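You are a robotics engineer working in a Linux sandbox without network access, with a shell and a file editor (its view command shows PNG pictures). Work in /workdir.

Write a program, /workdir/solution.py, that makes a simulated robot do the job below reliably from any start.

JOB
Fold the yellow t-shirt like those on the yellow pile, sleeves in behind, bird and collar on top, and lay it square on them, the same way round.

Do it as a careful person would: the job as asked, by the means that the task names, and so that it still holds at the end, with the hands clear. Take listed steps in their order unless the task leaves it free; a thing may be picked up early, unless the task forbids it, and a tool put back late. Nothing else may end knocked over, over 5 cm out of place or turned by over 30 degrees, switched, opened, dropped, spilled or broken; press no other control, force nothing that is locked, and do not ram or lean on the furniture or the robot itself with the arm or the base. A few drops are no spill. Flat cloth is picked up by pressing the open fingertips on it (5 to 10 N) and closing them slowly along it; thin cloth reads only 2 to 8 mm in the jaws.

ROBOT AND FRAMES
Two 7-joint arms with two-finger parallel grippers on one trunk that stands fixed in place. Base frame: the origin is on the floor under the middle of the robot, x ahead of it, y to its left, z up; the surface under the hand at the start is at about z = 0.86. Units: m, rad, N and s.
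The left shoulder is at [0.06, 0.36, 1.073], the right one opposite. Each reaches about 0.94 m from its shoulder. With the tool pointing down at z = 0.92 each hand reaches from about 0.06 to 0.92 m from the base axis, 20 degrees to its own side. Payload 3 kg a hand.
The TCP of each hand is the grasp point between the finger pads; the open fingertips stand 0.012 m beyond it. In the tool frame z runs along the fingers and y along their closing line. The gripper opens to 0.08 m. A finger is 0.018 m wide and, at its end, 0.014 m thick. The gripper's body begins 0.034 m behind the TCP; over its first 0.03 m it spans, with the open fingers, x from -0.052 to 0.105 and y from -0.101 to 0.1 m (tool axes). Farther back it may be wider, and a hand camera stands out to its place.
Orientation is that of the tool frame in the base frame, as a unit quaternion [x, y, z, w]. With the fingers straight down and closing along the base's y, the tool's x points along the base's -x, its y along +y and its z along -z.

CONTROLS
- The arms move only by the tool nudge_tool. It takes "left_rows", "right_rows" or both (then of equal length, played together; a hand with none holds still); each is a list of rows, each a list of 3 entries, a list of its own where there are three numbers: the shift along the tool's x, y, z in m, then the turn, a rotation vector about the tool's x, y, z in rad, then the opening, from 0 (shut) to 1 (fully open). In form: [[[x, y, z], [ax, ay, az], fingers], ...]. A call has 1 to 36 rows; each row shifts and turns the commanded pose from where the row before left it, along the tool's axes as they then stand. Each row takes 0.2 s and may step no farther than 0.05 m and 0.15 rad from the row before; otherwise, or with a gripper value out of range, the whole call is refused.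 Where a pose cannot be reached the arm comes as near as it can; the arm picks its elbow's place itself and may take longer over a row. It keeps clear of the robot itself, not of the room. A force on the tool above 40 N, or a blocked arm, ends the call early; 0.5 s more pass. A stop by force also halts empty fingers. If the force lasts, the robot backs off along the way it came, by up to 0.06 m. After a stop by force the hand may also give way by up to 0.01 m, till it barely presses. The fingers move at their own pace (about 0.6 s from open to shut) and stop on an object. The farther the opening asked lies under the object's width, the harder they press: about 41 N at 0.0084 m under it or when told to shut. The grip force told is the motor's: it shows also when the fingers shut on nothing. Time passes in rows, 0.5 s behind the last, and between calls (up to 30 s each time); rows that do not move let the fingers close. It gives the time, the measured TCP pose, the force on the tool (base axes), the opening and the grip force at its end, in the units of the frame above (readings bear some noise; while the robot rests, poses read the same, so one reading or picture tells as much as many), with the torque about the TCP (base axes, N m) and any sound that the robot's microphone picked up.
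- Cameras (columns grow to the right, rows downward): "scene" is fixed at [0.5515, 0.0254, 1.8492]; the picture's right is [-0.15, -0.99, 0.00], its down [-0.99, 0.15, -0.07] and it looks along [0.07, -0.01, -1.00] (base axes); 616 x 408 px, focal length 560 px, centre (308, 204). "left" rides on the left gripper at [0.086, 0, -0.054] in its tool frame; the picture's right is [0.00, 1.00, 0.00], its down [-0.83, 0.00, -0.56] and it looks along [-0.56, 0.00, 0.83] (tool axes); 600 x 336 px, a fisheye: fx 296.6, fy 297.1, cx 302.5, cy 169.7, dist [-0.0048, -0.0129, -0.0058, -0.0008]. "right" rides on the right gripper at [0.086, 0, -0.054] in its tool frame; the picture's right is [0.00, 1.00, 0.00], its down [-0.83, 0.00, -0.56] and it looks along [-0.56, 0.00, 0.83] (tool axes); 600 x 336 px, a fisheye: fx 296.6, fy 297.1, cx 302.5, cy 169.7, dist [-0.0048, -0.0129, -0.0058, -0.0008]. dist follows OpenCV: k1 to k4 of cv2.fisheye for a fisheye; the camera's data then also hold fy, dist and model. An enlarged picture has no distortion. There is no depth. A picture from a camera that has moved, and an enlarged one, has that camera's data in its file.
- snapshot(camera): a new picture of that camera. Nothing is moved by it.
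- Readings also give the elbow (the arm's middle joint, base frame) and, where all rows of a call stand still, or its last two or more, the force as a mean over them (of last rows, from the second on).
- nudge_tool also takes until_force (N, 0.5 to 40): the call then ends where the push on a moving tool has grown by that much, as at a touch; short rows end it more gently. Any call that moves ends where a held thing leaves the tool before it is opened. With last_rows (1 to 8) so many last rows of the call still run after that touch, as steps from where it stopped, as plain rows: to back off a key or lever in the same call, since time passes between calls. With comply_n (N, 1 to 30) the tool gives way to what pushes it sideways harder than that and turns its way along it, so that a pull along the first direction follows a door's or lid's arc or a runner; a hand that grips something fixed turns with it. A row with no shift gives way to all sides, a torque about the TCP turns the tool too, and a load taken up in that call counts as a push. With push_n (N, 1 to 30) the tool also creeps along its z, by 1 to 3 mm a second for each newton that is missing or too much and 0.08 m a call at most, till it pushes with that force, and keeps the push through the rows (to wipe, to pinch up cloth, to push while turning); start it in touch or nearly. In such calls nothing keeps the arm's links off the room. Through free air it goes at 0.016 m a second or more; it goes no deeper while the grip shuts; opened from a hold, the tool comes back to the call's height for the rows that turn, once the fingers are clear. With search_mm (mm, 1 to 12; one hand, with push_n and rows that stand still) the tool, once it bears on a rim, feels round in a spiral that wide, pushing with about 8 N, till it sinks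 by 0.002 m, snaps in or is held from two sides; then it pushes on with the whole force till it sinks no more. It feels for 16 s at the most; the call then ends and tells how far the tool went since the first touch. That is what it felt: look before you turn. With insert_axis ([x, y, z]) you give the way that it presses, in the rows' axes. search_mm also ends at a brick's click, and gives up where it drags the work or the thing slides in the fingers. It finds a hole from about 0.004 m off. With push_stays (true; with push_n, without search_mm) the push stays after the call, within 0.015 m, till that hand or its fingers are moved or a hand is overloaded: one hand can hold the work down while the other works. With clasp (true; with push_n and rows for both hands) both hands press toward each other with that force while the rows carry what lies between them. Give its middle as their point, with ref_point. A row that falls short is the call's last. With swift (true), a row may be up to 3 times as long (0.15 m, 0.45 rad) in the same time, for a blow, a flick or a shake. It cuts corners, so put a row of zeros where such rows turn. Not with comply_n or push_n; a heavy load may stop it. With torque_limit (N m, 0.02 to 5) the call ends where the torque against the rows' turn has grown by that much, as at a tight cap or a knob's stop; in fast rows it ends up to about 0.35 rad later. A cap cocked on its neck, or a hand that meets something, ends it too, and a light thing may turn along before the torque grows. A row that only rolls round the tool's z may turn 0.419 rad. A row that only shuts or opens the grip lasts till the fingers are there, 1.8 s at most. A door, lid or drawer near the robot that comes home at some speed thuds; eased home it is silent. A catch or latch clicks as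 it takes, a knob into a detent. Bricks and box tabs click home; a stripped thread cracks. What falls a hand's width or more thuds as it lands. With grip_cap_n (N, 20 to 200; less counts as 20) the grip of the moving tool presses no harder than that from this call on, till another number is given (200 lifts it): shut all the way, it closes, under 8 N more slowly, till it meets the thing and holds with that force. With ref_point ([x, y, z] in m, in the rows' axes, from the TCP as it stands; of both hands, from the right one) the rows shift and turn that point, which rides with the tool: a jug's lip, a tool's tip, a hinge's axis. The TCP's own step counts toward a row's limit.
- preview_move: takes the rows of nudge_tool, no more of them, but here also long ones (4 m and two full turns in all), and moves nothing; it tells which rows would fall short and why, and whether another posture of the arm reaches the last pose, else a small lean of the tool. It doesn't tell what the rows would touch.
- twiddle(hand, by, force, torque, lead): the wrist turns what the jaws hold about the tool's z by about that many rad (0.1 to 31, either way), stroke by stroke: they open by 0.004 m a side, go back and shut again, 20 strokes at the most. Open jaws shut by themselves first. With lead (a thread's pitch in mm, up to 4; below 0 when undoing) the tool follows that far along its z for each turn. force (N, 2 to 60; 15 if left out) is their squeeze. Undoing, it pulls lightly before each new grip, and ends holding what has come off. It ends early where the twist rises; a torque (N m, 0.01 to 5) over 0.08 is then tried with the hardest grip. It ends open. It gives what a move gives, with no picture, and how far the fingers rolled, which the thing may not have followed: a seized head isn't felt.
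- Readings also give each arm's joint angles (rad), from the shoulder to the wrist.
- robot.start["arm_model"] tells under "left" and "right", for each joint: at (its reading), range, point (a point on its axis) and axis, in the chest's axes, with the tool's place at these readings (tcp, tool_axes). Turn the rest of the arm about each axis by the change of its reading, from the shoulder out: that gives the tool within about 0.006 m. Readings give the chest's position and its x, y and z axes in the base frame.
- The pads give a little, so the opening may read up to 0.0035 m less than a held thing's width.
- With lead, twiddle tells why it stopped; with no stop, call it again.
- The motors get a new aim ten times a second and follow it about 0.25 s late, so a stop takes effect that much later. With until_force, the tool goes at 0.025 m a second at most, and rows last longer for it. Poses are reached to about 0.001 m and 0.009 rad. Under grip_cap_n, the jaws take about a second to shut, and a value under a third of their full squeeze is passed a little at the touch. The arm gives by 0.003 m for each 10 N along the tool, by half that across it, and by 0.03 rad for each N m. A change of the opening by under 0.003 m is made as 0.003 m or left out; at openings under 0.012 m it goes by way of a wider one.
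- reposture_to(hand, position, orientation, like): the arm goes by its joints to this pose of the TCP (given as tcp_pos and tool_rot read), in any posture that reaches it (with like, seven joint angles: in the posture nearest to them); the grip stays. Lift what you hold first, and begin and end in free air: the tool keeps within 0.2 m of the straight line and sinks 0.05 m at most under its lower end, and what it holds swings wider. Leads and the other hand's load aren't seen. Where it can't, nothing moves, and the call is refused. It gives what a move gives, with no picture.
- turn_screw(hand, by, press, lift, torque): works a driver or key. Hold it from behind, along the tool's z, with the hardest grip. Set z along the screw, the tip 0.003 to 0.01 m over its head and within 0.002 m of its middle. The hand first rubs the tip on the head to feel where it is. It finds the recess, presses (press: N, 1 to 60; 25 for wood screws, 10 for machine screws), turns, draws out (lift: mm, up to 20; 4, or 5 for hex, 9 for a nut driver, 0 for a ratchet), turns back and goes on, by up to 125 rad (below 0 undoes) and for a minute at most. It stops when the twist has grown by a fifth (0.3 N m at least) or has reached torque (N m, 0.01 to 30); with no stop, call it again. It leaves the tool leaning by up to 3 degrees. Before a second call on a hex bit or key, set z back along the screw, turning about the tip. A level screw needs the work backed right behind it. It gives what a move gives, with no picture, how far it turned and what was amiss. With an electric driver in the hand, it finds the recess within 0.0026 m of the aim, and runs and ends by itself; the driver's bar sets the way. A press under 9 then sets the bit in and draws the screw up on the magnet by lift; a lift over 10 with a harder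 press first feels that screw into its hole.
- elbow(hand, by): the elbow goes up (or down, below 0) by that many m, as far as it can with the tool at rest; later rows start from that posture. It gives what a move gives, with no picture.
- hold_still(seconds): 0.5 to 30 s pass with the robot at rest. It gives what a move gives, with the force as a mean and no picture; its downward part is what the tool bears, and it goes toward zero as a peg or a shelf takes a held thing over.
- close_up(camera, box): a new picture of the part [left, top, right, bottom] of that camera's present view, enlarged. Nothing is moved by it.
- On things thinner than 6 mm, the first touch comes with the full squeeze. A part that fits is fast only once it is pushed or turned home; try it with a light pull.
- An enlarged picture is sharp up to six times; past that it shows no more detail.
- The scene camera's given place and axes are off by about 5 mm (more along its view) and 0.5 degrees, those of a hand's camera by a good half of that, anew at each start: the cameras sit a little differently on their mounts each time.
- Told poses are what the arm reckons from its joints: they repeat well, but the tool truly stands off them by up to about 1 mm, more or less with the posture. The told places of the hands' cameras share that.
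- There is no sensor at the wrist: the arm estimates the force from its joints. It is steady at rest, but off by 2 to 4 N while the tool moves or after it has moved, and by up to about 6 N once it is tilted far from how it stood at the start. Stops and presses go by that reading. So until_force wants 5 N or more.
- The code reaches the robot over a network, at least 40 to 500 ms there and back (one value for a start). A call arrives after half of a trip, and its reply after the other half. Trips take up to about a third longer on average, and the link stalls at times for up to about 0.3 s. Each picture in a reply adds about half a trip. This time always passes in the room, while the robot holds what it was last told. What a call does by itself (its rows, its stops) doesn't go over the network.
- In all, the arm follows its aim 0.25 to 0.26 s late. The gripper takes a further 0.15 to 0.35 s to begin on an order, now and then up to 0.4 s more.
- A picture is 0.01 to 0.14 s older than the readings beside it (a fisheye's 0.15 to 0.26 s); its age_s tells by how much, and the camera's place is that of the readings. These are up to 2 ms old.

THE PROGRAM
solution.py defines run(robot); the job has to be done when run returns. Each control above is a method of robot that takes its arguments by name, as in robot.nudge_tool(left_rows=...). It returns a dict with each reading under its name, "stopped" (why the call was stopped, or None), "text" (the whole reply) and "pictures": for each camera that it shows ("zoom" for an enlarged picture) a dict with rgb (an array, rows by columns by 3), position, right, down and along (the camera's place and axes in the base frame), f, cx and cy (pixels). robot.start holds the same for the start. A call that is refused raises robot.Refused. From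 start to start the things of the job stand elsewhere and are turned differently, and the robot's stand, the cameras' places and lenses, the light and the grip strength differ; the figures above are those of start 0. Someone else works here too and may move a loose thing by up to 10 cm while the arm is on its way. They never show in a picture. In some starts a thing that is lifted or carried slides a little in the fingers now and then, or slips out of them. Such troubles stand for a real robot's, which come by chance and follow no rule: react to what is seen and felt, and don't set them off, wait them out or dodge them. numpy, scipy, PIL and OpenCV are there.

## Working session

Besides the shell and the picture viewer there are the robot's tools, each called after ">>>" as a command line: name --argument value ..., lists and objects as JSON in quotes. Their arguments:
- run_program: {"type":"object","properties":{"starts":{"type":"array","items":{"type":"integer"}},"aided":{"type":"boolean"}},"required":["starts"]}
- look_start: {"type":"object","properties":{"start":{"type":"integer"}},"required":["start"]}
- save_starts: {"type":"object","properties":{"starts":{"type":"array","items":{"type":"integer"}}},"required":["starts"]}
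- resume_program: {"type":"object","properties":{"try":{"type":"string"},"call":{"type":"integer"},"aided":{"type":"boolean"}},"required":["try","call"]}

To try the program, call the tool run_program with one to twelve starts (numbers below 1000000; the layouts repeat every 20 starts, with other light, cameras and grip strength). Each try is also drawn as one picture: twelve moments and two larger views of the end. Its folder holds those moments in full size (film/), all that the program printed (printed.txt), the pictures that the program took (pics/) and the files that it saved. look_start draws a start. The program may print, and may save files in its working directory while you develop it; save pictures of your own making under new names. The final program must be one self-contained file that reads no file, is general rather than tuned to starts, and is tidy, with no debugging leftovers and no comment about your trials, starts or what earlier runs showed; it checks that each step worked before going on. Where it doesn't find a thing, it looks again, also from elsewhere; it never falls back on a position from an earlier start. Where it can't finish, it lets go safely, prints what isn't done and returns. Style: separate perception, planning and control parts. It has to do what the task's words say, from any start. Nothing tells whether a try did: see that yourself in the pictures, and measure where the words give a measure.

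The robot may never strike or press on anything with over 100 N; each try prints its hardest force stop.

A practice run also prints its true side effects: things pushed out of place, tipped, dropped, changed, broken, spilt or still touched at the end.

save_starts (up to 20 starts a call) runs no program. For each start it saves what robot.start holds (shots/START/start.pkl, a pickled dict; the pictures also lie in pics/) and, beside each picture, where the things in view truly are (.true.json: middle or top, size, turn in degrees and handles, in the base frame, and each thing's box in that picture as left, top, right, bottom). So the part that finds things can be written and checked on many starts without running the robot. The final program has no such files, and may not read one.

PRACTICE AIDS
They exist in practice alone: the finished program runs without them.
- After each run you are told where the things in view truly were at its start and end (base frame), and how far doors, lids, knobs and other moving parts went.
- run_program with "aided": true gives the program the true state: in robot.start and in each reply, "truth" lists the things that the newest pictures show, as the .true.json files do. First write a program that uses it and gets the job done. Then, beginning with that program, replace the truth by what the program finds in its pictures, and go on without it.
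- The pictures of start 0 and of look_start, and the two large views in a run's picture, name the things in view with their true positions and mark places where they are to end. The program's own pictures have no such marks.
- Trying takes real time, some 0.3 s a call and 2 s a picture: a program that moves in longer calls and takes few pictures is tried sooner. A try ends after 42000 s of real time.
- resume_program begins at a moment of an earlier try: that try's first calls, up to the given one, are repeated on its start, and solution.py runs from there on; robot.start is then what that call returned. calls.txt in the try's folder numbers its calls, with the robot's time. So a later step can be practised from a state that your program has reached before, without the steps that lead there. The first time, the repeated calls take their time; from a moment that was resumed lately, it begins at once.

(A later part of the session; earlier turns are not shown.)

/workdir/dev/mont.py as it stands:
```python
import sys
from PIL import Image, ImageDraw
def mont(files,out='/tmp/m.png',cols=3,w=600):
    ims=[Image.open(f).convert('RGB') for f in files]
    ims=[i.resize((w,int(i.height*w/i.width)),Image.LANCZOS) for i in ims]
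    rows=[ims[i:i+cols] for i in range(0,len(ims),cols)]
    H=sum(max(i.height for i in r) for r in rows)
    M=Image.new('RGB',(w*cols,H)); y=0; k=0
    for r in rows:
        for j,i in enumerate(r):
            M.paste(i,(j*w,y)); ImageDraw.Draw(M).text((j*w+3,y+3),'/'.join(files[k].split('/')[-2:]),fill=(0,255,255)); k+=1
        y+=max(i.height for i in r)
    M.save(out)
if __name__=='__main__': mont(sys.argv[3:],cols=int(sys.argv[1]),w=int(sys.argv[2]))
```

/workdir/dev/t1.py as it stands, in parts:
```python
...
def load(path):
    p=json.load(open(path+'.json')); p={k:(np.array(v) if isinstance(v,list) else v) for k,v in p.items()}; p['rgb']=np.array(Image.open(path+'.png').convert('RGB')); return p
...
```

```bash
cd /workdir && ls runs/006_start3/pics runs/006_start3/film && grep -v '^    Q' runs/006_start3/log.txt | cut -c1-260
```

```text
runs/006_start3/film:
00_0s.png
01_15s.png
02_20s.png
03_37s.png
04_51s.png
05_68s.png
06_73s.png
07_86s.png
08_98s.png
09_113s.png
10_120s.png
11_137s.png

runs/006_start3/pics:
000_left.json
000_left.png
000_right.json
000_right.png
000_scene.json
000_scene.png
002_right.json
002_right.png
003_left.json
003_left.png
006_left.json
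006_left.png
008_left.json
008_left.png
021_left.json
021_left.png
022_right.json
022_right.png
025_left.json
025_left.png
026_right.json
026_right.png
031_right.json
031_right.png
040_left.json
040_left.png
041_right.json
041_right.png
044_left.json
044_left.png
045_right.json
045_right.png
051_right.json
051_right.png
063_left.json
063_left.png
064_right.json
064_right.png
067_left.json
067_left.png
068_right.json
068_right.png
073_right.json
073_right.png
075_left.json
075_left.png
077_left.json
077_left.png
1 nudge_tool {'left_rows': 3} real=3 t=1.4 l [0.5693, 0.3003, 1.1766] Fz0.5 w0.0800 r [0.5456, -0.1802, 1.2842] Fz-0.8 w0.0800
2 snapshot {'camera': 'right'} real=7
    TRUTH {'corners': [[0.452, -0.056, 0.862], [0.469, -0.325, 0.865], [0.743, -0.383, 0.863], [0.717, 0.034, 0.863]], 'own_corners': [[0.452, -0.056, 0.862], [0.469, -0.325, 0.865], [0.743, -0.383, 0.863], [0.717, 0.034, 0.863]], 'neck': [0.803, -0.17, 0.862]
3 snapshot {'camera': 'left'} real=10
    TRUTH {'corners': [[0.452, -0.056, 0.862], [0.469, -0.325, 0.865], [0.743, -0.383, 0.863], [0.717, 0.034, 0.863]], 'own_corners': [[0.452, -0.056, 0.862], [0.469, -0.325, 0.865], [0.743, -0.383, 0.863], [0.717, 0.034, 0.863]], 'neck': [0.803, -0.17, 0.862]
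4 nudge_tool {'left_rows': 5} real=15 t=5.2 l [0.5851, 0.4626, 1.0961] Fz0.6 w0.0800 r [0.5461, -0.1799, 1.2839] Fz0.1 w0.0800
5 snapshot {'camera': 'left'} real=18
    TRUTH {'corners': [[0.452, -0.056, 0.862], [0.469, -0.325, 0.865], [0.743, -0.383, 0.863], [0.717, 0.034, 0.863]], 'own_corners': [[0.452, -0.056, 0.862], [0.469, -0.325, 0.865], [0.743, -0.383, 0.863], [0.717, 0.034, 0.863]], 'neck': [0.803, -0.17, 0.862]
6 nudge_tool {'left_rows': 4} real=22 t=7.8 l [0.6354, 0.3115, 1.0948] Fz1.0 w0.0800 r [0.546, -0.1797, 1.2838] Fz0.2 w0.0800
7 snapshot {'camera': 'left'} real=24
    TRUTH {'corners': [[0.452, -0.056, 0.862], [0.469, -0.325, 0.865], [0.743, -0.383, 0.863], [0.717, 0.034, 0.863]], 'own_corners': [[0.452, -0.056, 0.862], [0.469, -0.325, 0.865], [0.743, -0.383, 0.863], [0.717, 0.034, 0.863]], 'neck': [0.803, -0.17, 0.862]
## shirt Frame(origin=array([ 0.463, -0.193]), angle=0.056) 0.000 0.345 0.210 [ 0.226 -0.004] pile Slab(frame=Frame(origin=array([0.591, 0.313]), angle=-0.203), length=0.171, width=0.156) 0.902
8 nudge_tool {'left_rows': 23} real=36 t=14.6 l [0.4792, 0.0532, 0.9562] Fz1.1 w0.0319 r [0.7638, -0.092, 0.954] Fz-1.3 w0.0319
9 elbow {'hand': 'right', 'by': -0.07} real=41 t=16.9 l [0.4789, 0.0529, 0.9564] Fz0.5 w0.0319 r [0.7645, -0.0917, 0.9543] Fz0.1 w0.0319
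10 nudge_tool {'left_rows': 4} real=45 t=18.7 l [0.4783, -0.1072, 0.9542] Fz0.7 w0.0319 r [0.7633, -0.0916, 0.9542] Fz-0.1 w0.0319
11 nudge_tool {'left_rows': 3} real=51 t=20.3 l [0.4786, -0.108, 0.8836] Fz1.3 w0.0319 r [0.7644, -0.0908, 0.8836] Fz-0.5 w0.0319
12 nudge_tool {'left_rows': 8, 'push_n': 8} real=97 t=22.9 l [0.4783, -0.1081, 0.8749] Fz7.7 w0.0319 r [0.7647, -0.0911, 0.8744] Fz7.1 w0.0320
13 nudge_tool {'left_rows': 6, 'push_n': 8} real=321 t=30.7 l [0.4788, -0.1084, 0.8749] Fz8.3 w0.0034 r [0.7648, -0.0907, 0.8744] Fz8.2 w0.0051
14 nudge_tool {'left_rows': 3} real=375 t=32.8 l [0.4782, -0.1067, 0.9119] Fz0.4 w0.0032 r [0.7634, -0.0914, 0.9104] Fz-0.8 w0.0034
15 nudge_tool {'left_rows': 18} real=481 t=37.4 l [0.3373, -0.1939, 1.1813] Fz-0.2 w0.0032 r [0.52, -0.4132, 1.1823] Fz-0.5 w0.0032
16 snapshot {'camera': 'left'} real=492
    TRUTH {'corners': [[0.319, -0.182, 1.157], [0.545, -0.449, 1.149], [0.559, -0.444, 1.057], [0.333, -0.168, 1.142]], 'own_corners': [[0.331, -0.168, 1.132], [0.331, -0.174, 0.964], [0.502, -0.383, 0.894], [0.512, -0.363, 1.06]], 'neck': [0.548, -0.434, 1.10
17 snapshot {'camera': 'right'} real=509
    TRUTH {'corners': [[0.315, -0.188, 0.971], [0.551, -0.451, 1.057], [0.551, -0.451, 1.057], [0.332, -0.168, 1.142]], 'own_corners': [[0.33, -0.169, 1.132], [0.32, -0.184, 0.963], [0.484, -0.398, 0.894], [0.512, -0.364, 1.06]], 'neck': [0.544, -0.438, 1.102]
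18 nudge_tool {'left_rows': 20} real=667 t=44.5 l [0.5957, 0.0224, 0.8835] Fz-0.7 w0.0032 r [0.7804, -0.1949, 0.8862] Fz-0.4 w0.0032
19 snapshot {'camera': 'left'} real=681
    TRUTH {'corners': [[0.43, -0.096, 0.862], [0.553, -0.348, 0.866], [0.799, -0.24, 0.865], [0.587, 0.042, 0.863]], 'own_corners': [[0.561, 0.024, 0.862], [0.43, -0.096, 0.862], [0.553, -0.348, 0.866], [0.685, -0.212, 0.861]], 'neck': [0.756, -0.261, 0.862], 
20 snapshot {'camera': 'right'} real=701
    TRUTH {'corners': [[0.43, -0.096, 0.862], [0.553, -0.348, 0.866], [0.799, -0.24, 0.865], [0.587, 0.042, 0.863]], 'own_corners': [[0.561, 0.024, 0.862], [0.43, -0.096, 0.862], [0.553, -0.348, 0.866], [0.685, -0.212, 0.861]], 'neck': [0.756, -0.261, 0.862], 
21 nudge_tool {'left_rows': 1} real=761 t=48.2 l [0.5957, 0.0224, 0.8835] Fz-0.8 w0.0322 r [0.7804, -0.1939, 0.8849] Fz-0.6 w0.0322
22 nudge_tool {'left_rows': 6} real=786 t=50.5 l [0.6074, 0.035, 0.9936] Fz1.5 w0.0322 r [0.7916, -0.1849, 0.9944] Fz-2.1 w0.0322
23 nudge_tool {'left_rows': 17} real=796 t=55.0 l [0.569, 0.2989, 1.177] Fz0.8 w0.0796 r [0.5471, -0.1383, 1.2825] Fz-0.7 w0.0800
24 snapshot {'camera': 'right'} real=798
    TRUTH {'corners': [[0.431, -0.096, 0.862], [0.553, -0.348, 0.866], [0.803, -0.203, 0.875], [0.584, 0.04, 0.869]], 'own_corners': [[0.555, 0.016, 0.862], [0.431, -0.096, 0.862], [0.553, -0.348, 0.866], [0.685, -0.212, 0.861]], 'neck': [0.756, -0.26, 0.862],
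## fold 1 Frame(origin=array([ 0.53 , -0.005]), angle=-0.872) Frame(origin=array([ 0.529, -0.013]), angle=-0.839) 0.001 0.003 [0.002 0.078]
25 nudge_tool {'left_rows': 17} real=808 t=60.3 l [0.4797, -0.0851, 0.9559] Fz1.9 w0.0322 r [0.6703, -0.2974, 0.9546] Fz0.6 w0.0319
26 nudge_tool {'left_rows': 3} real=816 t=61.9 l [0.4791, -0.0854, 0.8826] Fz1.9 w0.0322 r [0.6717, -0.2977, 0.8834] Fz1.1 w0.0319
27 nudge_tool {'left_rows': 8, 'push_n': 8} real=850 t=64.5 l [0.4793, -0.0855, 0.8749] Fz6.7 w0.0322 r [0.6718, -0.2978, 0.8743] Fz8.5 w0.0319
28 nudge_tool {'left_rows': 6, 'push_n': 8} real=910 t=67.5 l [0.4796, -0.0858, 0.8748] Fz7.6 w0.0022 r [0.6723, -0.2969, 0.8744] Fz7.8 w0.0029
29 nudge_tool {'left_rows': 3} real=949 t=69.1 l [0.4795, -0.0838, 0.9107] Fz-0.6 w0.0021 r [0.6701, -0.2994, 0.9101] Fz-0.1 w0.0029
30 nudge_tool {'left_rows': 9} real=999 t=71.9 l [0.5782, 0.0014, 1.0032] Fz1.4 w0.0021 r [0.7698, -0.2104, 1.002] Fz0.0 w0.0029
31 snapshot {'camera': 'left'} real=1008
    TRUTH {'corners': [[0.548, 0.009, 0.887], [0.785, -0.241, 0.878], [0.803, -0.229, 0.956], [0.58, 0.037, 0.873]], 'own_corners': [[0.555, 0.016, 0.862], [0.553, 0.008, 0.956], [0.725, -0.204, 0.886], [0.681, -0.214, 0.861]], 'neck': [0.787, -0.231, 0.91], '
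32 snapshot {'camera': 'right'} real=1022
    TRUTH {'corners': [[0.547, 0.009, 0.887], [0.785, -0.241, 0.878], [0.804, -0.229, 0.956], [0.58, 0.037, 0.873]], 'own_corners': [[0.555, 0.016, 0.862], [0.553, 0.008, 0.956], [0.725, -0.205, 0.886], [0.681, -0.214, 0.861]], 'neck': [0.787, -0.23, 0.91], 't
33 nudge_tool {'left_rows': 10} real=1080 t=76.2 l [0.4853, -0.0796, 0.8845] Fz2.1 w0.0021 r [0.6766, -0.293, 0.8845] Fz0.6 w0.0029
34 snapshot {'camera': 'left'} real=1090
    TRUTH {'corners': [[0.463, -0.07, 0.865], [0.678, -0.305, 0.865], [0.796, -0.202, 0.869], [0.579, 0.036, 0.873]], 'own_corners': [[0.555, 0.016, 0.862], [0.487, -0.053, 0.861], [0.715, -0.212, 0.868], [0.681, -0.214, 0.861]], 'neck': [0.747, -0.268, 0.863]
35 snapshot {'camera': 'right'} real=1105
    TRUTH {'corners': [[0.463, -0.07, 0.865], [0.678, -0.305, 0.865], [0.796, -0.202, 0.869], [0.579, 0.036, 0.873]], 'own_corners': [[0.555, 0.016, 0.862], [0.487, -0.053, 0.861], [0.715, -0.212, 0.868], [0.681, -0.214, 0.861]], 'neck': [0.747, -0.268, 0.863]
36 nudge_tool {'left_rows': 1} real=1144 t=79.6 l [0.4851, -0.0797, 0.8843] Fz1.8 w0.0321 r [0.6768, -0.2928, 0.8845] Fz0.0 w0.0319
37 nudge_tool {'left_rows': 6} real=1162 t=81.8 l [0.475, -0.0893, 0.9952] Fz-0.3 w0.0321 r [0.6652, -0.3028, 0.9943] Fz-0.6 w0.0319
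38 nudge_tool {'left_rows': 17} real=1170 t=86.2 l [0.5698, 0.299, 1.1765] Fz1.3 w0.0800 r [0.5457, -0.1391, 1.2821] Fz-1.4 w0.0797
39 snapshot {'camera': 'right'} real=1173
    TRUTH {'corners': [[0.462, -0.071, 0.862], [0.677, -0.307, 0.879], [0.796, -0.202, 0.869], [0.579, 0.036, 0.873]], 'own_corners': [[0.555, 0.016, 0.862], [0.486, -0.053, 0.861], [0.715, -0.212, 0.868], [0.681, -0.214, 0.861]], 'neck': [0.747, -0.268, 0.863
## strip Slab(frame=Frame(origin=array([ 0.634, -0.147]), angle=-0.850), length=0.340, width=0.161) [ 0.063 -0.   ]
40 nudge_tool {'left_rows': 18} real=1186 t=91.9 l [0.7436, -0.041, 0.9888] Fz1.5 w0.0499 r [0.5157, -0.2415, 0.989] Fz-0.2 w0.0497
41 nudge_tool {'left_rows': 3} real=1192 t=93.6 l [0.6766, -0.1014, 0.9608] Fz1.8 w0.0499 r [0.5843, -0.1837, 0.9602] Fz0.0 w0.0497
42 nudge_tool {'left_rows': 3} real=1202 t=95.2 l [0.6758, -0.103, 0.8875] Fz1.5 w0.0499 r [0.5843, -0.183, 0.887] Fz-0.2 w0.0497
43 nudge_tool {'left_rows': 8, 'push_n': 8} real=1254 t=97.7 l [0.6744, -0.1047, 0.8783] Fz6.5 w0.0498 r [0.5867, -0.1815, 0.8776] Fz6.5 w0.0497
44 nudge_tool {'left_rows': 6, 'push_n': 8} real=1451 t=105.5 l [0.6742, -0.1051, 0.8779] Fz7.9 w0.0069 r [0.5868, -0.1799, 0.8778] Fz8.5 w0.0056
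45 nudge_tool {'left_rows': 3} real=1493 t=107.2 l [0.6755, -0.1023, 0.9148] Fz1.7 w0.0068 r [0.5837, -0.1847, 0.9163] Fz-1.7 w0.0055
46 nudge_tool {'left_rows': 26} real=1655 t=113.4 l [0.6676, 0.3586, 1.0866] Fz2.5 w0.0066 r [0.6454, 0.2385, 1.0856] Fz-0.3 w0.0053
47 snapshot {'camera': 'left'} real=1670
    TRUTH {'corners': [[0.639, 0.221, 1.08], [0.702, 0.193, 0.967], [0.737, 0.381, 0.965], [0.652, 0.39, 0.929]], 'own_corners': [[0.676, 0.365, 0.922], [0.652, 0.257, 0.927], [0.673, 0.267, 0.959], [0.67, 0.316, 0.972]], 'neck': [0.708, 0.297, 0.936], 'top_z'
48 snapshot {'camera': 'right'} real=1687
    TRUTH {'corners': [[0.639, 0.221, 1.08], [0.703, 0.192, 0.968], [0.736, 0.381, 0.965], [0.654, 0.39, 0.929]], 'own_corners': [[0.677, 0.365, 0.922], [0.652, 0.257, 0.927], [0.673, 0.266, 0.959], [0.67, 0.316, 0.972]], 'neck': [0.707, 0.297, 0.936], 'top_z'
49 nudge_tool {'left_rows': 11} real=1795 t=119.8 l [0.5321, 0.3872, 0.9326] Fz3.0 w0.0068 r [0.5066, 0.2662, 0.9333] Fz0.7 w0.0053
50 snapshot {'camera': 'left'} real=1808
    TRUTH {'corners': [[0.501, 0.249, 0.926], [0.624, 0.207, 0.912], [0.659, 0.412, 0.919], [0.532, 0.406, 0.927]], 'own_corners': [[0.671, 0.376, 0.912], [0.634, 0.252, 0.922], [0.633, 0.277, 0.928], [0.626, 0.327, 0.919]], 'neck': [0.665, 0.308, 0.911], 'top
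51 snapshot {'camera': 'right'} real=1826
    TRUTH {'corners': [[0.501, 0.249, 0.926], [0.624, 0.207, 0.912], [0.659, 0.412, 0.919], [0.532, 0.406, 0.927]], 'own_corners': [[0.671, 0.376, 0.912], [0.634, 0.252, 0.922], [0.633, 0.277, 0.928], [0.626, 0.327, 0.919]], 'neck': [0.665, 0.308, 0.911], 'top
52 nudge_tool {'left_rows': 1} real=1872 t=123.2 l [0.5325, 0.3874, 0.9325] Fz2.8 w0.0498 r [0.5069, 0.2663, 0.9334] Fz0.2 w0.0499
53 nudge_tool {'left_rows': 7} real=1895 t=125.6 l [0.5197, 0.4583, 1.0431] Fz1.9 w0.0498 r [0.4684, 0.2087, 1.0423] Fz0.0 w0.0499
54 nudge_tool {'left_rows': 15} real=1903 t=129.6 l [0.5708, 0.2996, 1.1767] Fz0.0 w0.0798 r [0.5452, -0.1811, 1.2824] Fz-0.7 w0.0800
55 snapshot {'camera': 'right'} real=1906
    TRUTH {'corners': [[0.495, 0.249, 0.918], [0.63, 0.208, 0.907], [0.662, 0.411, 0.918], [0.529, 0.41, 0.922]], 'own_corners': [[0.673, 0.376, 0.912], [0.637, 0.251, 0.92], [0.635, 0.276, 0.927], [0.626, 0.327, 0.918]], 'neck': [0.666, 0.308, 0.91], 'top_z':
56 nudge_tool {'left_rows': 5} real=1910 t=132.4 l [0.5867, 0.462, 1.0949] Fz1.0 w0.0798 r [0.5453, -0.1819, 1.2832] Fz0.0 w0.0800
57 snapshot {'camera': 'left'} real=1912
    TRUTH {'corners': [[0.495, 0.249, 0.918], [0.63, 0.208, 0.907], [0.662, 0.411, 0.918], [0.529, 0.41, 0.922]], 'own_corners': [[0.673, 0.376, 0.912], [0.637, 0.251, 0.92], [0.635, 0.276, 0.927], [0.626, 0.327, 0.918]], 'neck': [0.666, 0.308, 0.91], 'top_z':
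58 nudge_tool {'left_rows': 4} real=1916 t=135.8 l [0.6371, 0.315, 1.0958] Fz1.1 w0.0798 r [0.5458, -0.1811, 1.2829] Fz0.8 w0.0800
59 snapshot {'camera': 'left'} real=1918
    TRUTH {'corners': [[0.495, 0.249, 0.918], [0.63, 0.208, 0.907], [0.662, 0.411, 0.918], [0.529, 0.41, 0.922]], 'own_corners': [[0.673, 0.376, 0.912], [0.637, 0.251, 0.92], [0.635, 0.276, 0.927], [0.626, 0.327, 0.918]], 'neck': [0.666, 0.308, 0.91], 'top_z':
## end Slab(frame=Frame(origin=array([0.59 , 0.315]), angle=-0.050), length=0.169, width=0.191) [-0.025 -0.   ]
```

View /workdir/runs/006_start3/film.png

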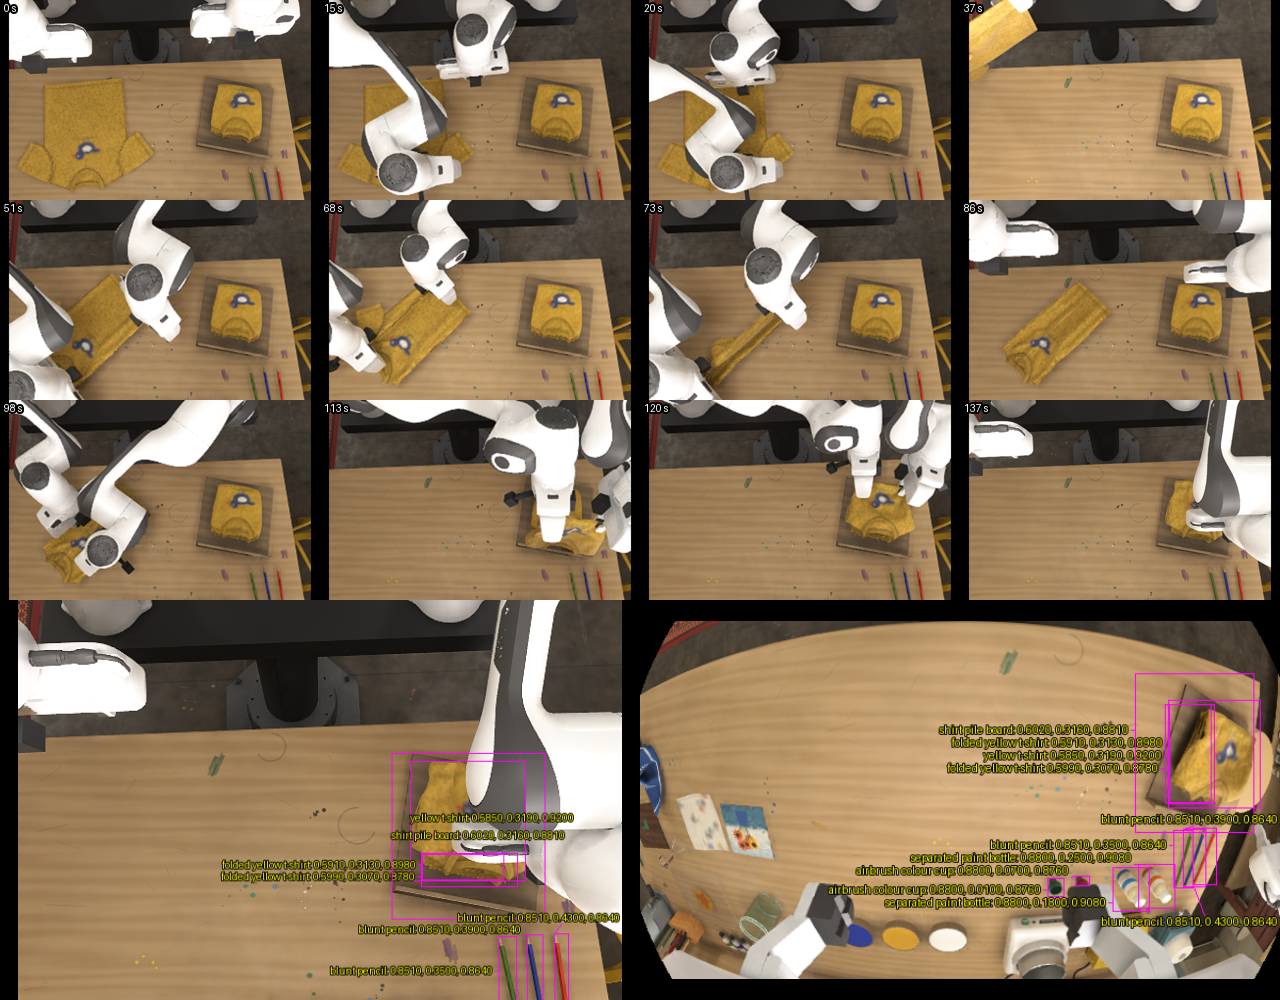

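```bash
cd /workdir && python dev/mont.py 3 600 runs/006_start3/pics/{051_right,063_left,064_right,067_left,075_left,077_left}.png && cp /tmp/m.png /tmp/a.png; for s in 1 5 10; do ls runs/006_start$s/pics/*.png | tail -2; done; python dev/mont.py 3 600 $(for s in 1 5 10; do ls runs/006_start$s/pics/*.png | tail -1; done) $(for s in 1 5 10; do ls runs/006_start$s/pics/*.png | tail -2 | head -1; done)
```

```text
runs/006_start1/pics/073_left.png
runs/006_start1/pics/075_left.png
runs/006_start5/pics/072_left.png
runs/006_start5/pics/075_left.png
runs/006_start10/pics/073_left.png
runs/006_start10/pics/075_left.png
```

View /tmp/a.png

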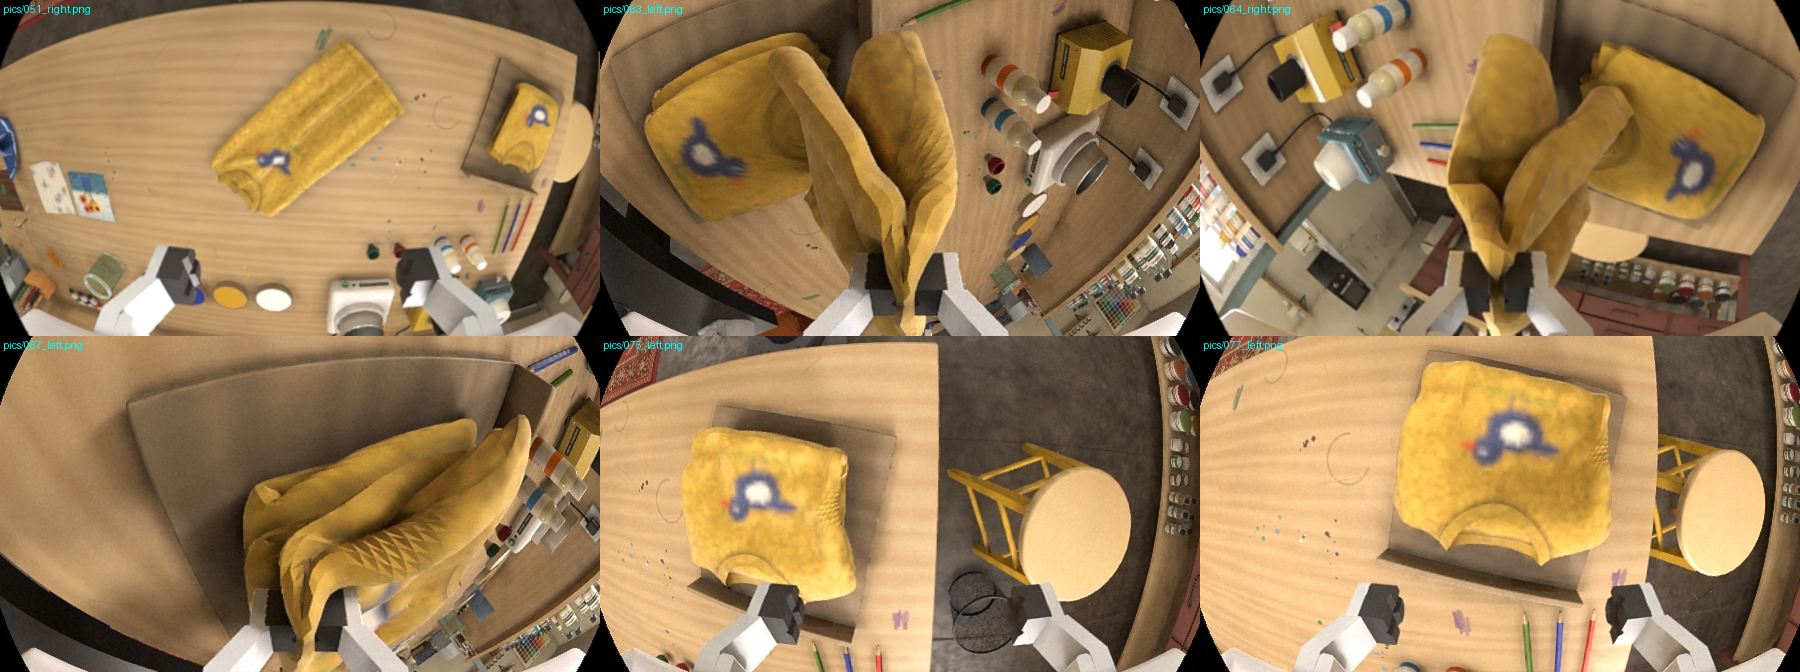

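View /tmp/m.png

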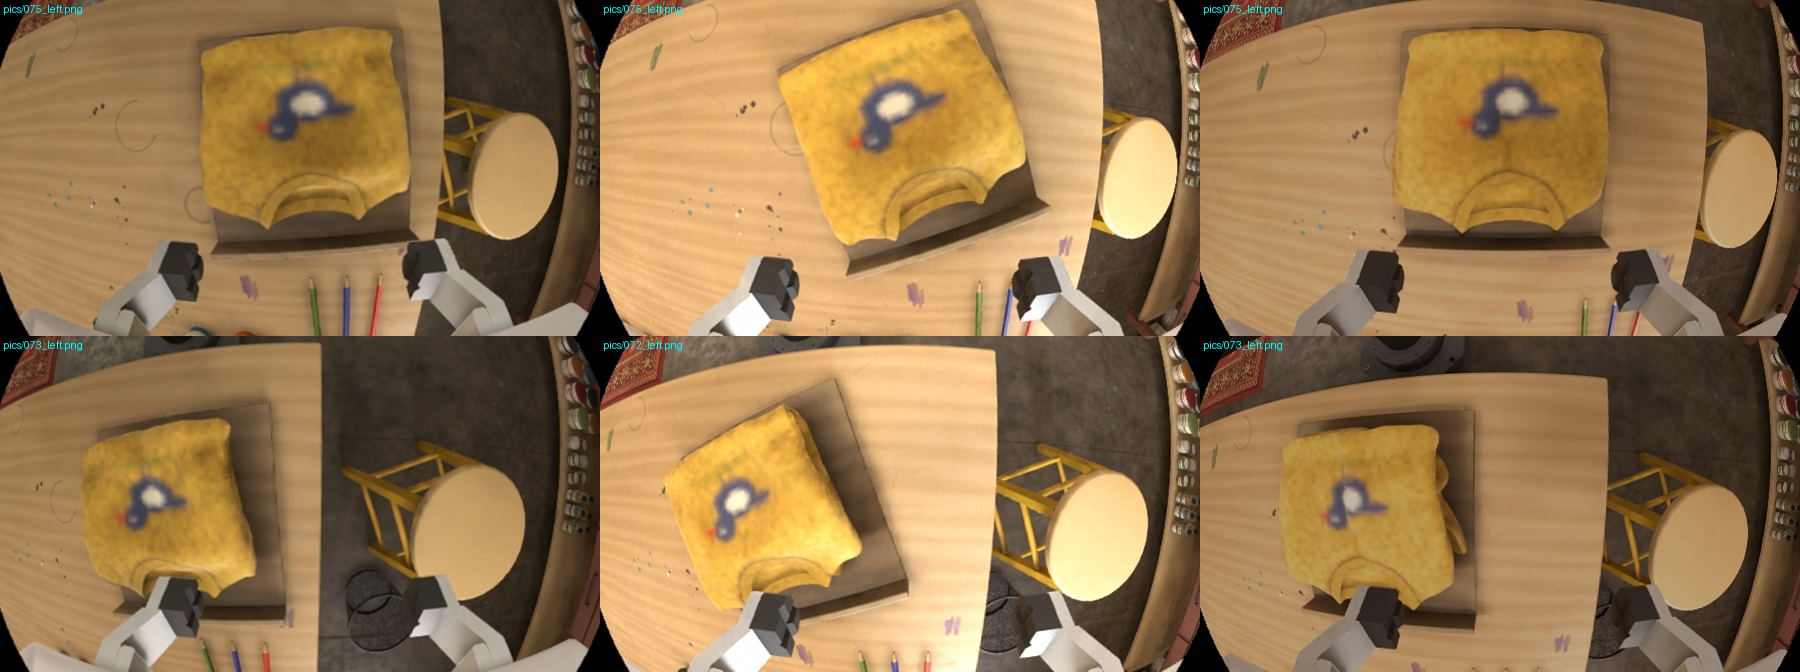

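```bash
cd /workdir && for s in 3 1 5 10; do echo == $s; grep TRUTH runs/006_start$s/log.txt | tail -1; grep '##' runs/006_start$s/log.txt; done; python - <<'E'
import json,glob
d=json.load(open(glob.glob('shots/3/pics/*scene.true.json')[0]))
for t in (d if isinstance(d,list) else d['things']):
    if 'shirt' in t['name']: print(t)
E
ls runs/006_start8/pics/*.png | tr '\n' ' '; grep -v '^    Q' runs/006_start8/log.txt | grep -v TRUTH | cut -c1-200 | sed -n 20,50p
```

```text
== 3
    TRUTH {'corners': [[0.495, 0.249, 0.918], [0.63, 0.208, 0.907], [0.662, 0.411, 0.918], [0.529, 0.41, 0.922]], 'own_corners': [[0.673, 0.376, 0.912], [0.637, 0.251, 0.92], [0.635, 0.276, 0.927], [0.626, 0.327, 0.918]], 'neck': [0.666, 0.308, 0.91], 'top_z': 0.942, 'centre': [0.585, 0.319, 0.92]}
## shirt Frame(origin=array([ 0.463, -0.193]), angle=0.056) 0.000 0.345 0.210 [ 0.226 -0.004] pile Slab(frame=Frame(origin=array([0.591, 0.313]), angle=-0.203), length=0.171, width=0.156) 0.902
## fold 1 Frame(origin=array([ 0.53 , -0.005]), angle=-0.872) Frame(origin=array([ 0.529, -0.013]), angle=-0.839) 0.001 0.003 [0.002 0.078]
## strip Slab(frame=Frame(origin=array([ 0.634, -0.147]), angle=-0.850), length=0.340, width=0.161) [ 0.063 -0.   ]
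## end Slab(frame=Frame(origin=array([0.59 , 0.315]), angle=-0.050), length=0.169, width=0.191) [-0.025 -0.   ]
== 1
    TRUTH {'corners': [[0.502, 0.413, 0.921], [0.516, 0.238, 0.921], [0.659, 0.238, 0.915], [0.646, 0.432, 0.915]], 'own_corners': [[0.631, 0.4, 0.916], [0.64, 0.288, 0.922], [0.622, 0.333, 0.925], [0.629, 0.35, 0.925]], 'neck': [0.667, 0.34, 0.91], 'top_z': 0.941, 'centre': [0.58, 0.331, 0.922]}
## shirt Frame(origin=array([ 0.81 , -0.182]), angle=3.160) 0.000 0.347 0.211 [ 0.226 -0.005] pile Slab(frame=Frame(origin=array([0.587, 0.329]), angle=0.099), length=0.172, width=0.158) 0.897
## fold 1 Frame(origin=array([ 0.527, -0.272]), angle=1.047) Frame(origin=array([ 0.53 , -0.285]), angle=1.058) 0.001 0.003 [0.013 0.077]
## strip Slab(frame=Frame(origin=array([ 0.604, -0.13 ]), angle=1.038), length=0.338, width=0.159) [ 0.062 -0.   ]
## end Slab(frame=Frame(origin=array([0.585, 0.328]), angle=0.075), length=0.174, width=0.186) [-0.02  -0.002]
== 5
    TRUTH {'corners': [[0.477, 0.292, 0.929], [0.535, 0.138, 0.931], [0.685, 0.191, 0.924], [0.612, 0.357, 0.919]], 'own_corners': [[0.598, 0.325, 0.915], [0.649, 0.201, 0.926], [0.626, 0.251, 0.926], [0.587, 0.287, 0.917]], 'neck': [0.657, 0.275, 0.91], 'top_z': 0.944, 'centre': [0.576, 0.244, 0.923]}
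## shirt Frame(origin=array([ 0.457, -0.187]), angle=0.033) 0.000 0.359 0.218 [ 0.239 -0.011] pile Slab(frame=Frame(origin=array([0.581, 0.247]), angle=0.370), length=0.173, width=0.159) 0.908
## fold 1 Frame(origin=array([0.526, 0.   ]), angle=-0.872) Frame(origin=array([ 0.527, -0.002]), angle=-0.863) 0.001 0.003 [-0.012  0.088]
## strip Slab(frame=Frame(origin=array([ 0.63 , -0.147]), angle=-0.872), length=0.349, width=0.173) [ 0.062 -0.015]
## end Slab(frame=Frame(origin=array([0.58 , 0.247]), angle=0.392), length=0.175, width=0.186) [-0.018 -0.011]
== 10
    TRUTH {'corners': [[0.471, 0.325, 0.921], [0.471, 0.152, 0.925], [0.618, 0.129, 0.92], [0.618, 0.331, 0.903]], 'own_corners': [[0.591, 0.341, 0.87], [0.605, 0.152, 0.915], [0.587, 0.215, 0.913], [0.557, 0.255, 0.913]], 'neck': [0.639, 0.24, 0.91], 'top_z': 0.936, 'centre': [0.543, 0.236, 0.918]}
## shirt Frame(origin=array([ 0.455, -0.17 ]), angle=-0.075) 0.000 0.348 0.211 [ 0.232 -0.013] pile Slab(frame=Frame(origin=array([0.551, 0.233]), angle=0.017), length=0.173, width=0.158) 0.903
## fold 1 Frame(origin=array([ 0.53 , -0.004]), angle=-0.872) Frame(origin=array([ 0.528, -0.012]), angle=-0.859) 0.001 0.003 [-0.018  0.086]
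## strip Slab(frame=Frame(origin=array([ 0.628, -0.151]), angle=-0.867), length=0.342, width=0.168) [ 0.065 -0.008]
## end Slab(frame=Frame(origin=array([0.553, 0.236]), angle=-0.082), length=0.185, width=0.190) [-0.019  0.004]
{'name': 'yellow t-shirt', 'centre': [0.642, -0.18, 0.862], 'corners': [[0.452, -0.056, 0.862], [0.469, -0.325, 0.865], [0.743, -0.383, 0.863], [0.717, 0.034, 0.863]], 'top_z': 0.869, 'own_corners': [[0.452, -0.056, 0.862], [0.469, -0.325, 0.865], [0.743, -0.383, 0.863], [0.717, 0.034, 0.863]], 'lies_open': 1.0, 'neck': [0.803, -0.17, 0.862], 'box': [16, 160, 296, 393]}
{'name': 'folded yellow t-shirt', 'centre': [0.591, 0.313, 0.898], 'size': [0.163, 0.178, 0.02], 'yaw': -102.0, 'tilt': 0, 'foot_top_z': [0.888, 0.908], 'box': [411, 171, 516, 285]}
{'name': 'folded yellow t-shirt', 'centre': [0.599, 0.307, 0.878], 'size': [0.163, 0.178, 0.02], 'yaw': -104.0, 'tilt': 0, 'foot_top_z': [0.866, 0.89], 'box': [411, 255, 510, 292]}
{'name': 'shirt pile board', 'centre': [0.602, 0.316, 0.881], 'size': [0.23, 0.24, 0.043], 'yaw': -103.0, 'tilt': 0, 'foot_top_z': [0.86, 0.903], 'box': [381, 156, 540, 325]}
runs/006_start8/pics/000_left.png runs/006_start8/pics/000_right.png runs/006_start8/pics/000_scene.png runs/006_start8/pics/002_right.png runs/006_start8/pics/003_left.png runs/006_start8/pics/005_left.png runs/006_start8/pics/008_left.png runs/006_start8/pics/021_left.png runs/006_start8/pics/022_right.png runs/006_start8/pics/025_left.png runs/006_start8/pics/026_right.png runs/006_start8/pics/031_right.png runs/006_start8/pics/040_left.png runs/006_start8/pics/041_right.png runs/006_start8/pics/044_left.png runs/006_start8/pics/045_right.png runs/006_start8/pics/050_right.png 19 snapshot {'camera': 'left'} real=853
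20 snapshot {'camera': 'right'} real=868
21 nudge_tool {'left_rows': 1} real=911 t=41.8 l [0.7401, -0.041, 0.8842] Fz0.9 w0.0316 r [0.5961, -0.2888, 0.884] Fz1.0 w0.0320
22 nudge_tool {'left_rows': 6} real=929 t=43.7 l [0.7523, -0.0468, 0.9942] Fz2.2 w0.0316 r [0.6083, -0.2984, 0.9937] Fz-1.6 w0.0320
23 nudge_tool {'left_rows': 16} real=940 t=47.6 l [0.5699, 0.3012, 1.1761] Fz3.0 w0.0800 r [0.5453, -0.1388, 1.2821] Fz-1.5 w0.0800
24 snapshot {'camera': 'right'} real=943
## fold 1 Frame(origin=array([ 0.526, -0.273]), angle=1.047) Frame(origin=array([ 0.516, -0.274]), angle=1.048) 0.001 0.004 [0.008 0.081]
25 nudge_tool {'left_rows': 16} real=955 t=52.0 l [0.5961, 0.0349, 0.9564] Fz2.2 w0.0320 r [0.4525, -0.2142, 0.9547] Fz-0.4 w0.0320
26 nudge_tool {'left_rows': 3} real=961 t=53.3 l [0.5965, 0.0361, 0.8825] Fz1.6 w0.0320 r [0.4526, -0.2148, 0.8828] Fz1.1 w0.0320
27 nudge_tool {'left_rows': 8, 'push_n': 8} real=998 t=55.5 l [0.5975, 0.0357, 0.8743] Fz8.5 w0.0316 r [0.4528, -0.2151, 0.8747] Fz7.7 w0.0320
28 nudge_tool {'left_rows': 6, 'push_n': 8} real=1175 t=63.2 l [0.5974, 0.0357, 0.8744] Fz8.8 w0.0062 r [0.4533, -0.2147, 0.8746] Fz8.3 w0.0039
29 nudge_tool {'left_rows': 3} real=1218 t=65.0 l [0.5964, 0.0358, 0.9111] Fz1.8 w0.0031 r [0.452, -0.2151, 0.9126] Fz-0.1 w0.0039
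30 nudge_tool {'left_rows': 9} real=1265 t=67.5 l [0.711, -0.0293, 1.0039] Fz2.4 w0.0031 r [0.5667, -0.2803, 1.0039] Fz1.2 w0.0039
31 snapshot {'camera': 'left'} real=1270
32 snapshot {'camera': 'right'} real=1277
33 nudge_tool {'left_rows': 10} real=1324 t=70.8 l [0.6032, 0.0325, 0.8862] Fz1.7 w0.0031 r [0.4589, -0.2183, 0.8855] Fz0.8 w0.0039
34 snapshot {'camera': 'left'} real=1331
35 snapshot {'camera': 'right'} real=1339
36 nudge_tool {'left_rows': 1} real=1366 t=72.7 l [0.6033, 0.0325, 0.8859] Fz1.4 w0.0324 r [0.4591, -0.2186, 0.8856] Fz1.0 w0.0320
37 nudge_tool {'left_rows': 6} real=1383 t=74.6 l [0.5898, 0.0399, 0.9946] Fz-0.3 w0.0324 r [0.4468, -0.2116, 0.9949] Fz-0.1 w0.0320
38 nudge_tool {'left_rows': 16} real=1392 t=78.5 l [0.5698, 0.2998, 1.1759] Fz-1.0 w0.0800 r [0.5443, -0.1392, 1.2833] Fz-0.2 w0.0800
39 snapshot {'camera': 'right'} real=1395
Traceback (most recent call last):
  File "solution.py", line 603, in run
    try: _real_run(_Proxy(robot))
         ~~~~~~~~~^^^^^^^^^^^^^^^
  File "solution.py", line 564, in run
    Folder(robot).run()
    ~~~~~~~~~~~~~~~~~^^
  File "solution.py", line 544, in run
    note("strip", strip, strip.frame.local(patch.bird))
```

```bash
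cd /workdir && python dev/mont.py 3 600 runs/006_start8/pics/{031_right,040_left,041_right,044_left,045_right,050_right}.png; grep TRUTH runs/006_start8/log.txt | tail -5 | cut -c1-400; cat shots/3/pics/*scene.true.json | head -c 1500
```

```text
    TRUTH {'corners': [[0.542, -0.291, 0.978], [0.581, -0.312, 0.863], [0.736, 0.005, 0.958], [0.72, 0.009, 0.873]], 'own_corners': [[0.544, -0.293, 0.968], [0.555, -0.297, 0.861], [0.624, -0.036, 0.861], [0.665, -0.05, 0.889]], 'neck': [0.72, -0.001, 0.913], 'top_z': 1.003, 'centre': [0.642, -0.139, 0.917]}
    TRUTH {'corners': [[0.543, -0.291, 0.978], [0.581, -0.312, 0.863], [0.736, 0.005, 0.959], [0.72, 0.009, 0.873]], 'own_corners': [[0.545, -0.293, 0.968], [0.555, -0.297, 0.861], [0.624, -0.036, 0.861], [0.668, -0.052, 0.888]], 'neck': [0.72, -0.001, 0.913], 'top_z': 1.003, 'centre': [0.643, -0.14, 0.917]}
    TRUTH {'corners': [[0.434, -0.227, 0.862], [0.581, -0.312, 0.863], [0.739, -0.034, 0.872], [0.614, 0.052, 0.874]], 'own_corners': [[0.443, -0.233, 0.862], [0.554, -0.297, 0.861], [0.623, -0.036, 0.861], [0.654, -0.045, 0.866]], 'neck': [0.677, 0.023, 0.869], 'top_z': 0.888, 'centre': [0.596, -0.113, 0.868]}
    TRUTH {'corners': [[0.434, -0.227, 0.862], [0.581, -0.312, 0.863], [0.739, -0.034, 0.872], [0.614, 0.052, 0.874]], 'own_corners': [[0.443, -0.233, 0.862], [0.554, -0.297, 0.861], [0.623, -0.036, 0.861], [0.654, -0.045, 0.866]], 'neck': [0.677, 0.023, 0.869], 'top_z': 0.888, 'centre': [0.596, -0.113, 0.868]}
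    TRUTH {'corners': [[0.428, -0.221, 0.868], [0.581, -0.312, 0.863], [0.739, -0.033, 0.872], [0.597, 0.049, 0.87]], 'own_corners': [[0.442, -0.232, 0.862], [0.554, -0.297, 0.861], [0.622, -0.036, 0.861], [0.654, -0.045, 0.867]], 'neck': [0.676, 0.023, 0.869], 'top_z': 0.888, 'centre': [0.595, -0.113, 0.868]}
{"time_s": 0.0, "things": [{"name": "yellow t-shirt", "centre": [0.642, -0.18, 0.862], "corners": [[0.452, -0.056, 0.862], [0.469, -0.325, 0.865], [0.743, -0.383, 0.863], [0.717, 0.034, 0.863]], "top_z": 0.869, "own_corners": [[0.452, -0.056, 0.862], [0.469, -0.325, 0.865], [0.743, -0.383, 0.863], [0.717, 0.034, 0.863]], "lies_open": 1.0, "neck": [0.803, -0.17, 0.862], "box": [16, 160, 296, 393]}, {"name": "folded yellow t-shirt", "centre": [0.591, 0.313, 0.898], "size": [0.163, 0.178, 0.02], "yaw": -102.0, "tilt": 0, "foot_top_z": [0.888, 0.908], "box": [411, 171, 516, 285]}, {"name": "folded yellow t-shirt", "centre": [0.599, 0.307, 0.878], "size": [0.163, 0.178, 0.02], "yaw": -104.0, "tilt": 0, "foot_top_z": [0.866, 0.89], "box": [411, 255, 510, 292]}, {"name": "shirt pile board", "centre": [0.602, 0.316, 0.881], "size": [0.23, 0.24, 0.043], "yaw": -103.0, "tilt": 0, "foot_top_z": [0.86, 0.903], "box": [381, 156, 540, 325]}]}
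```

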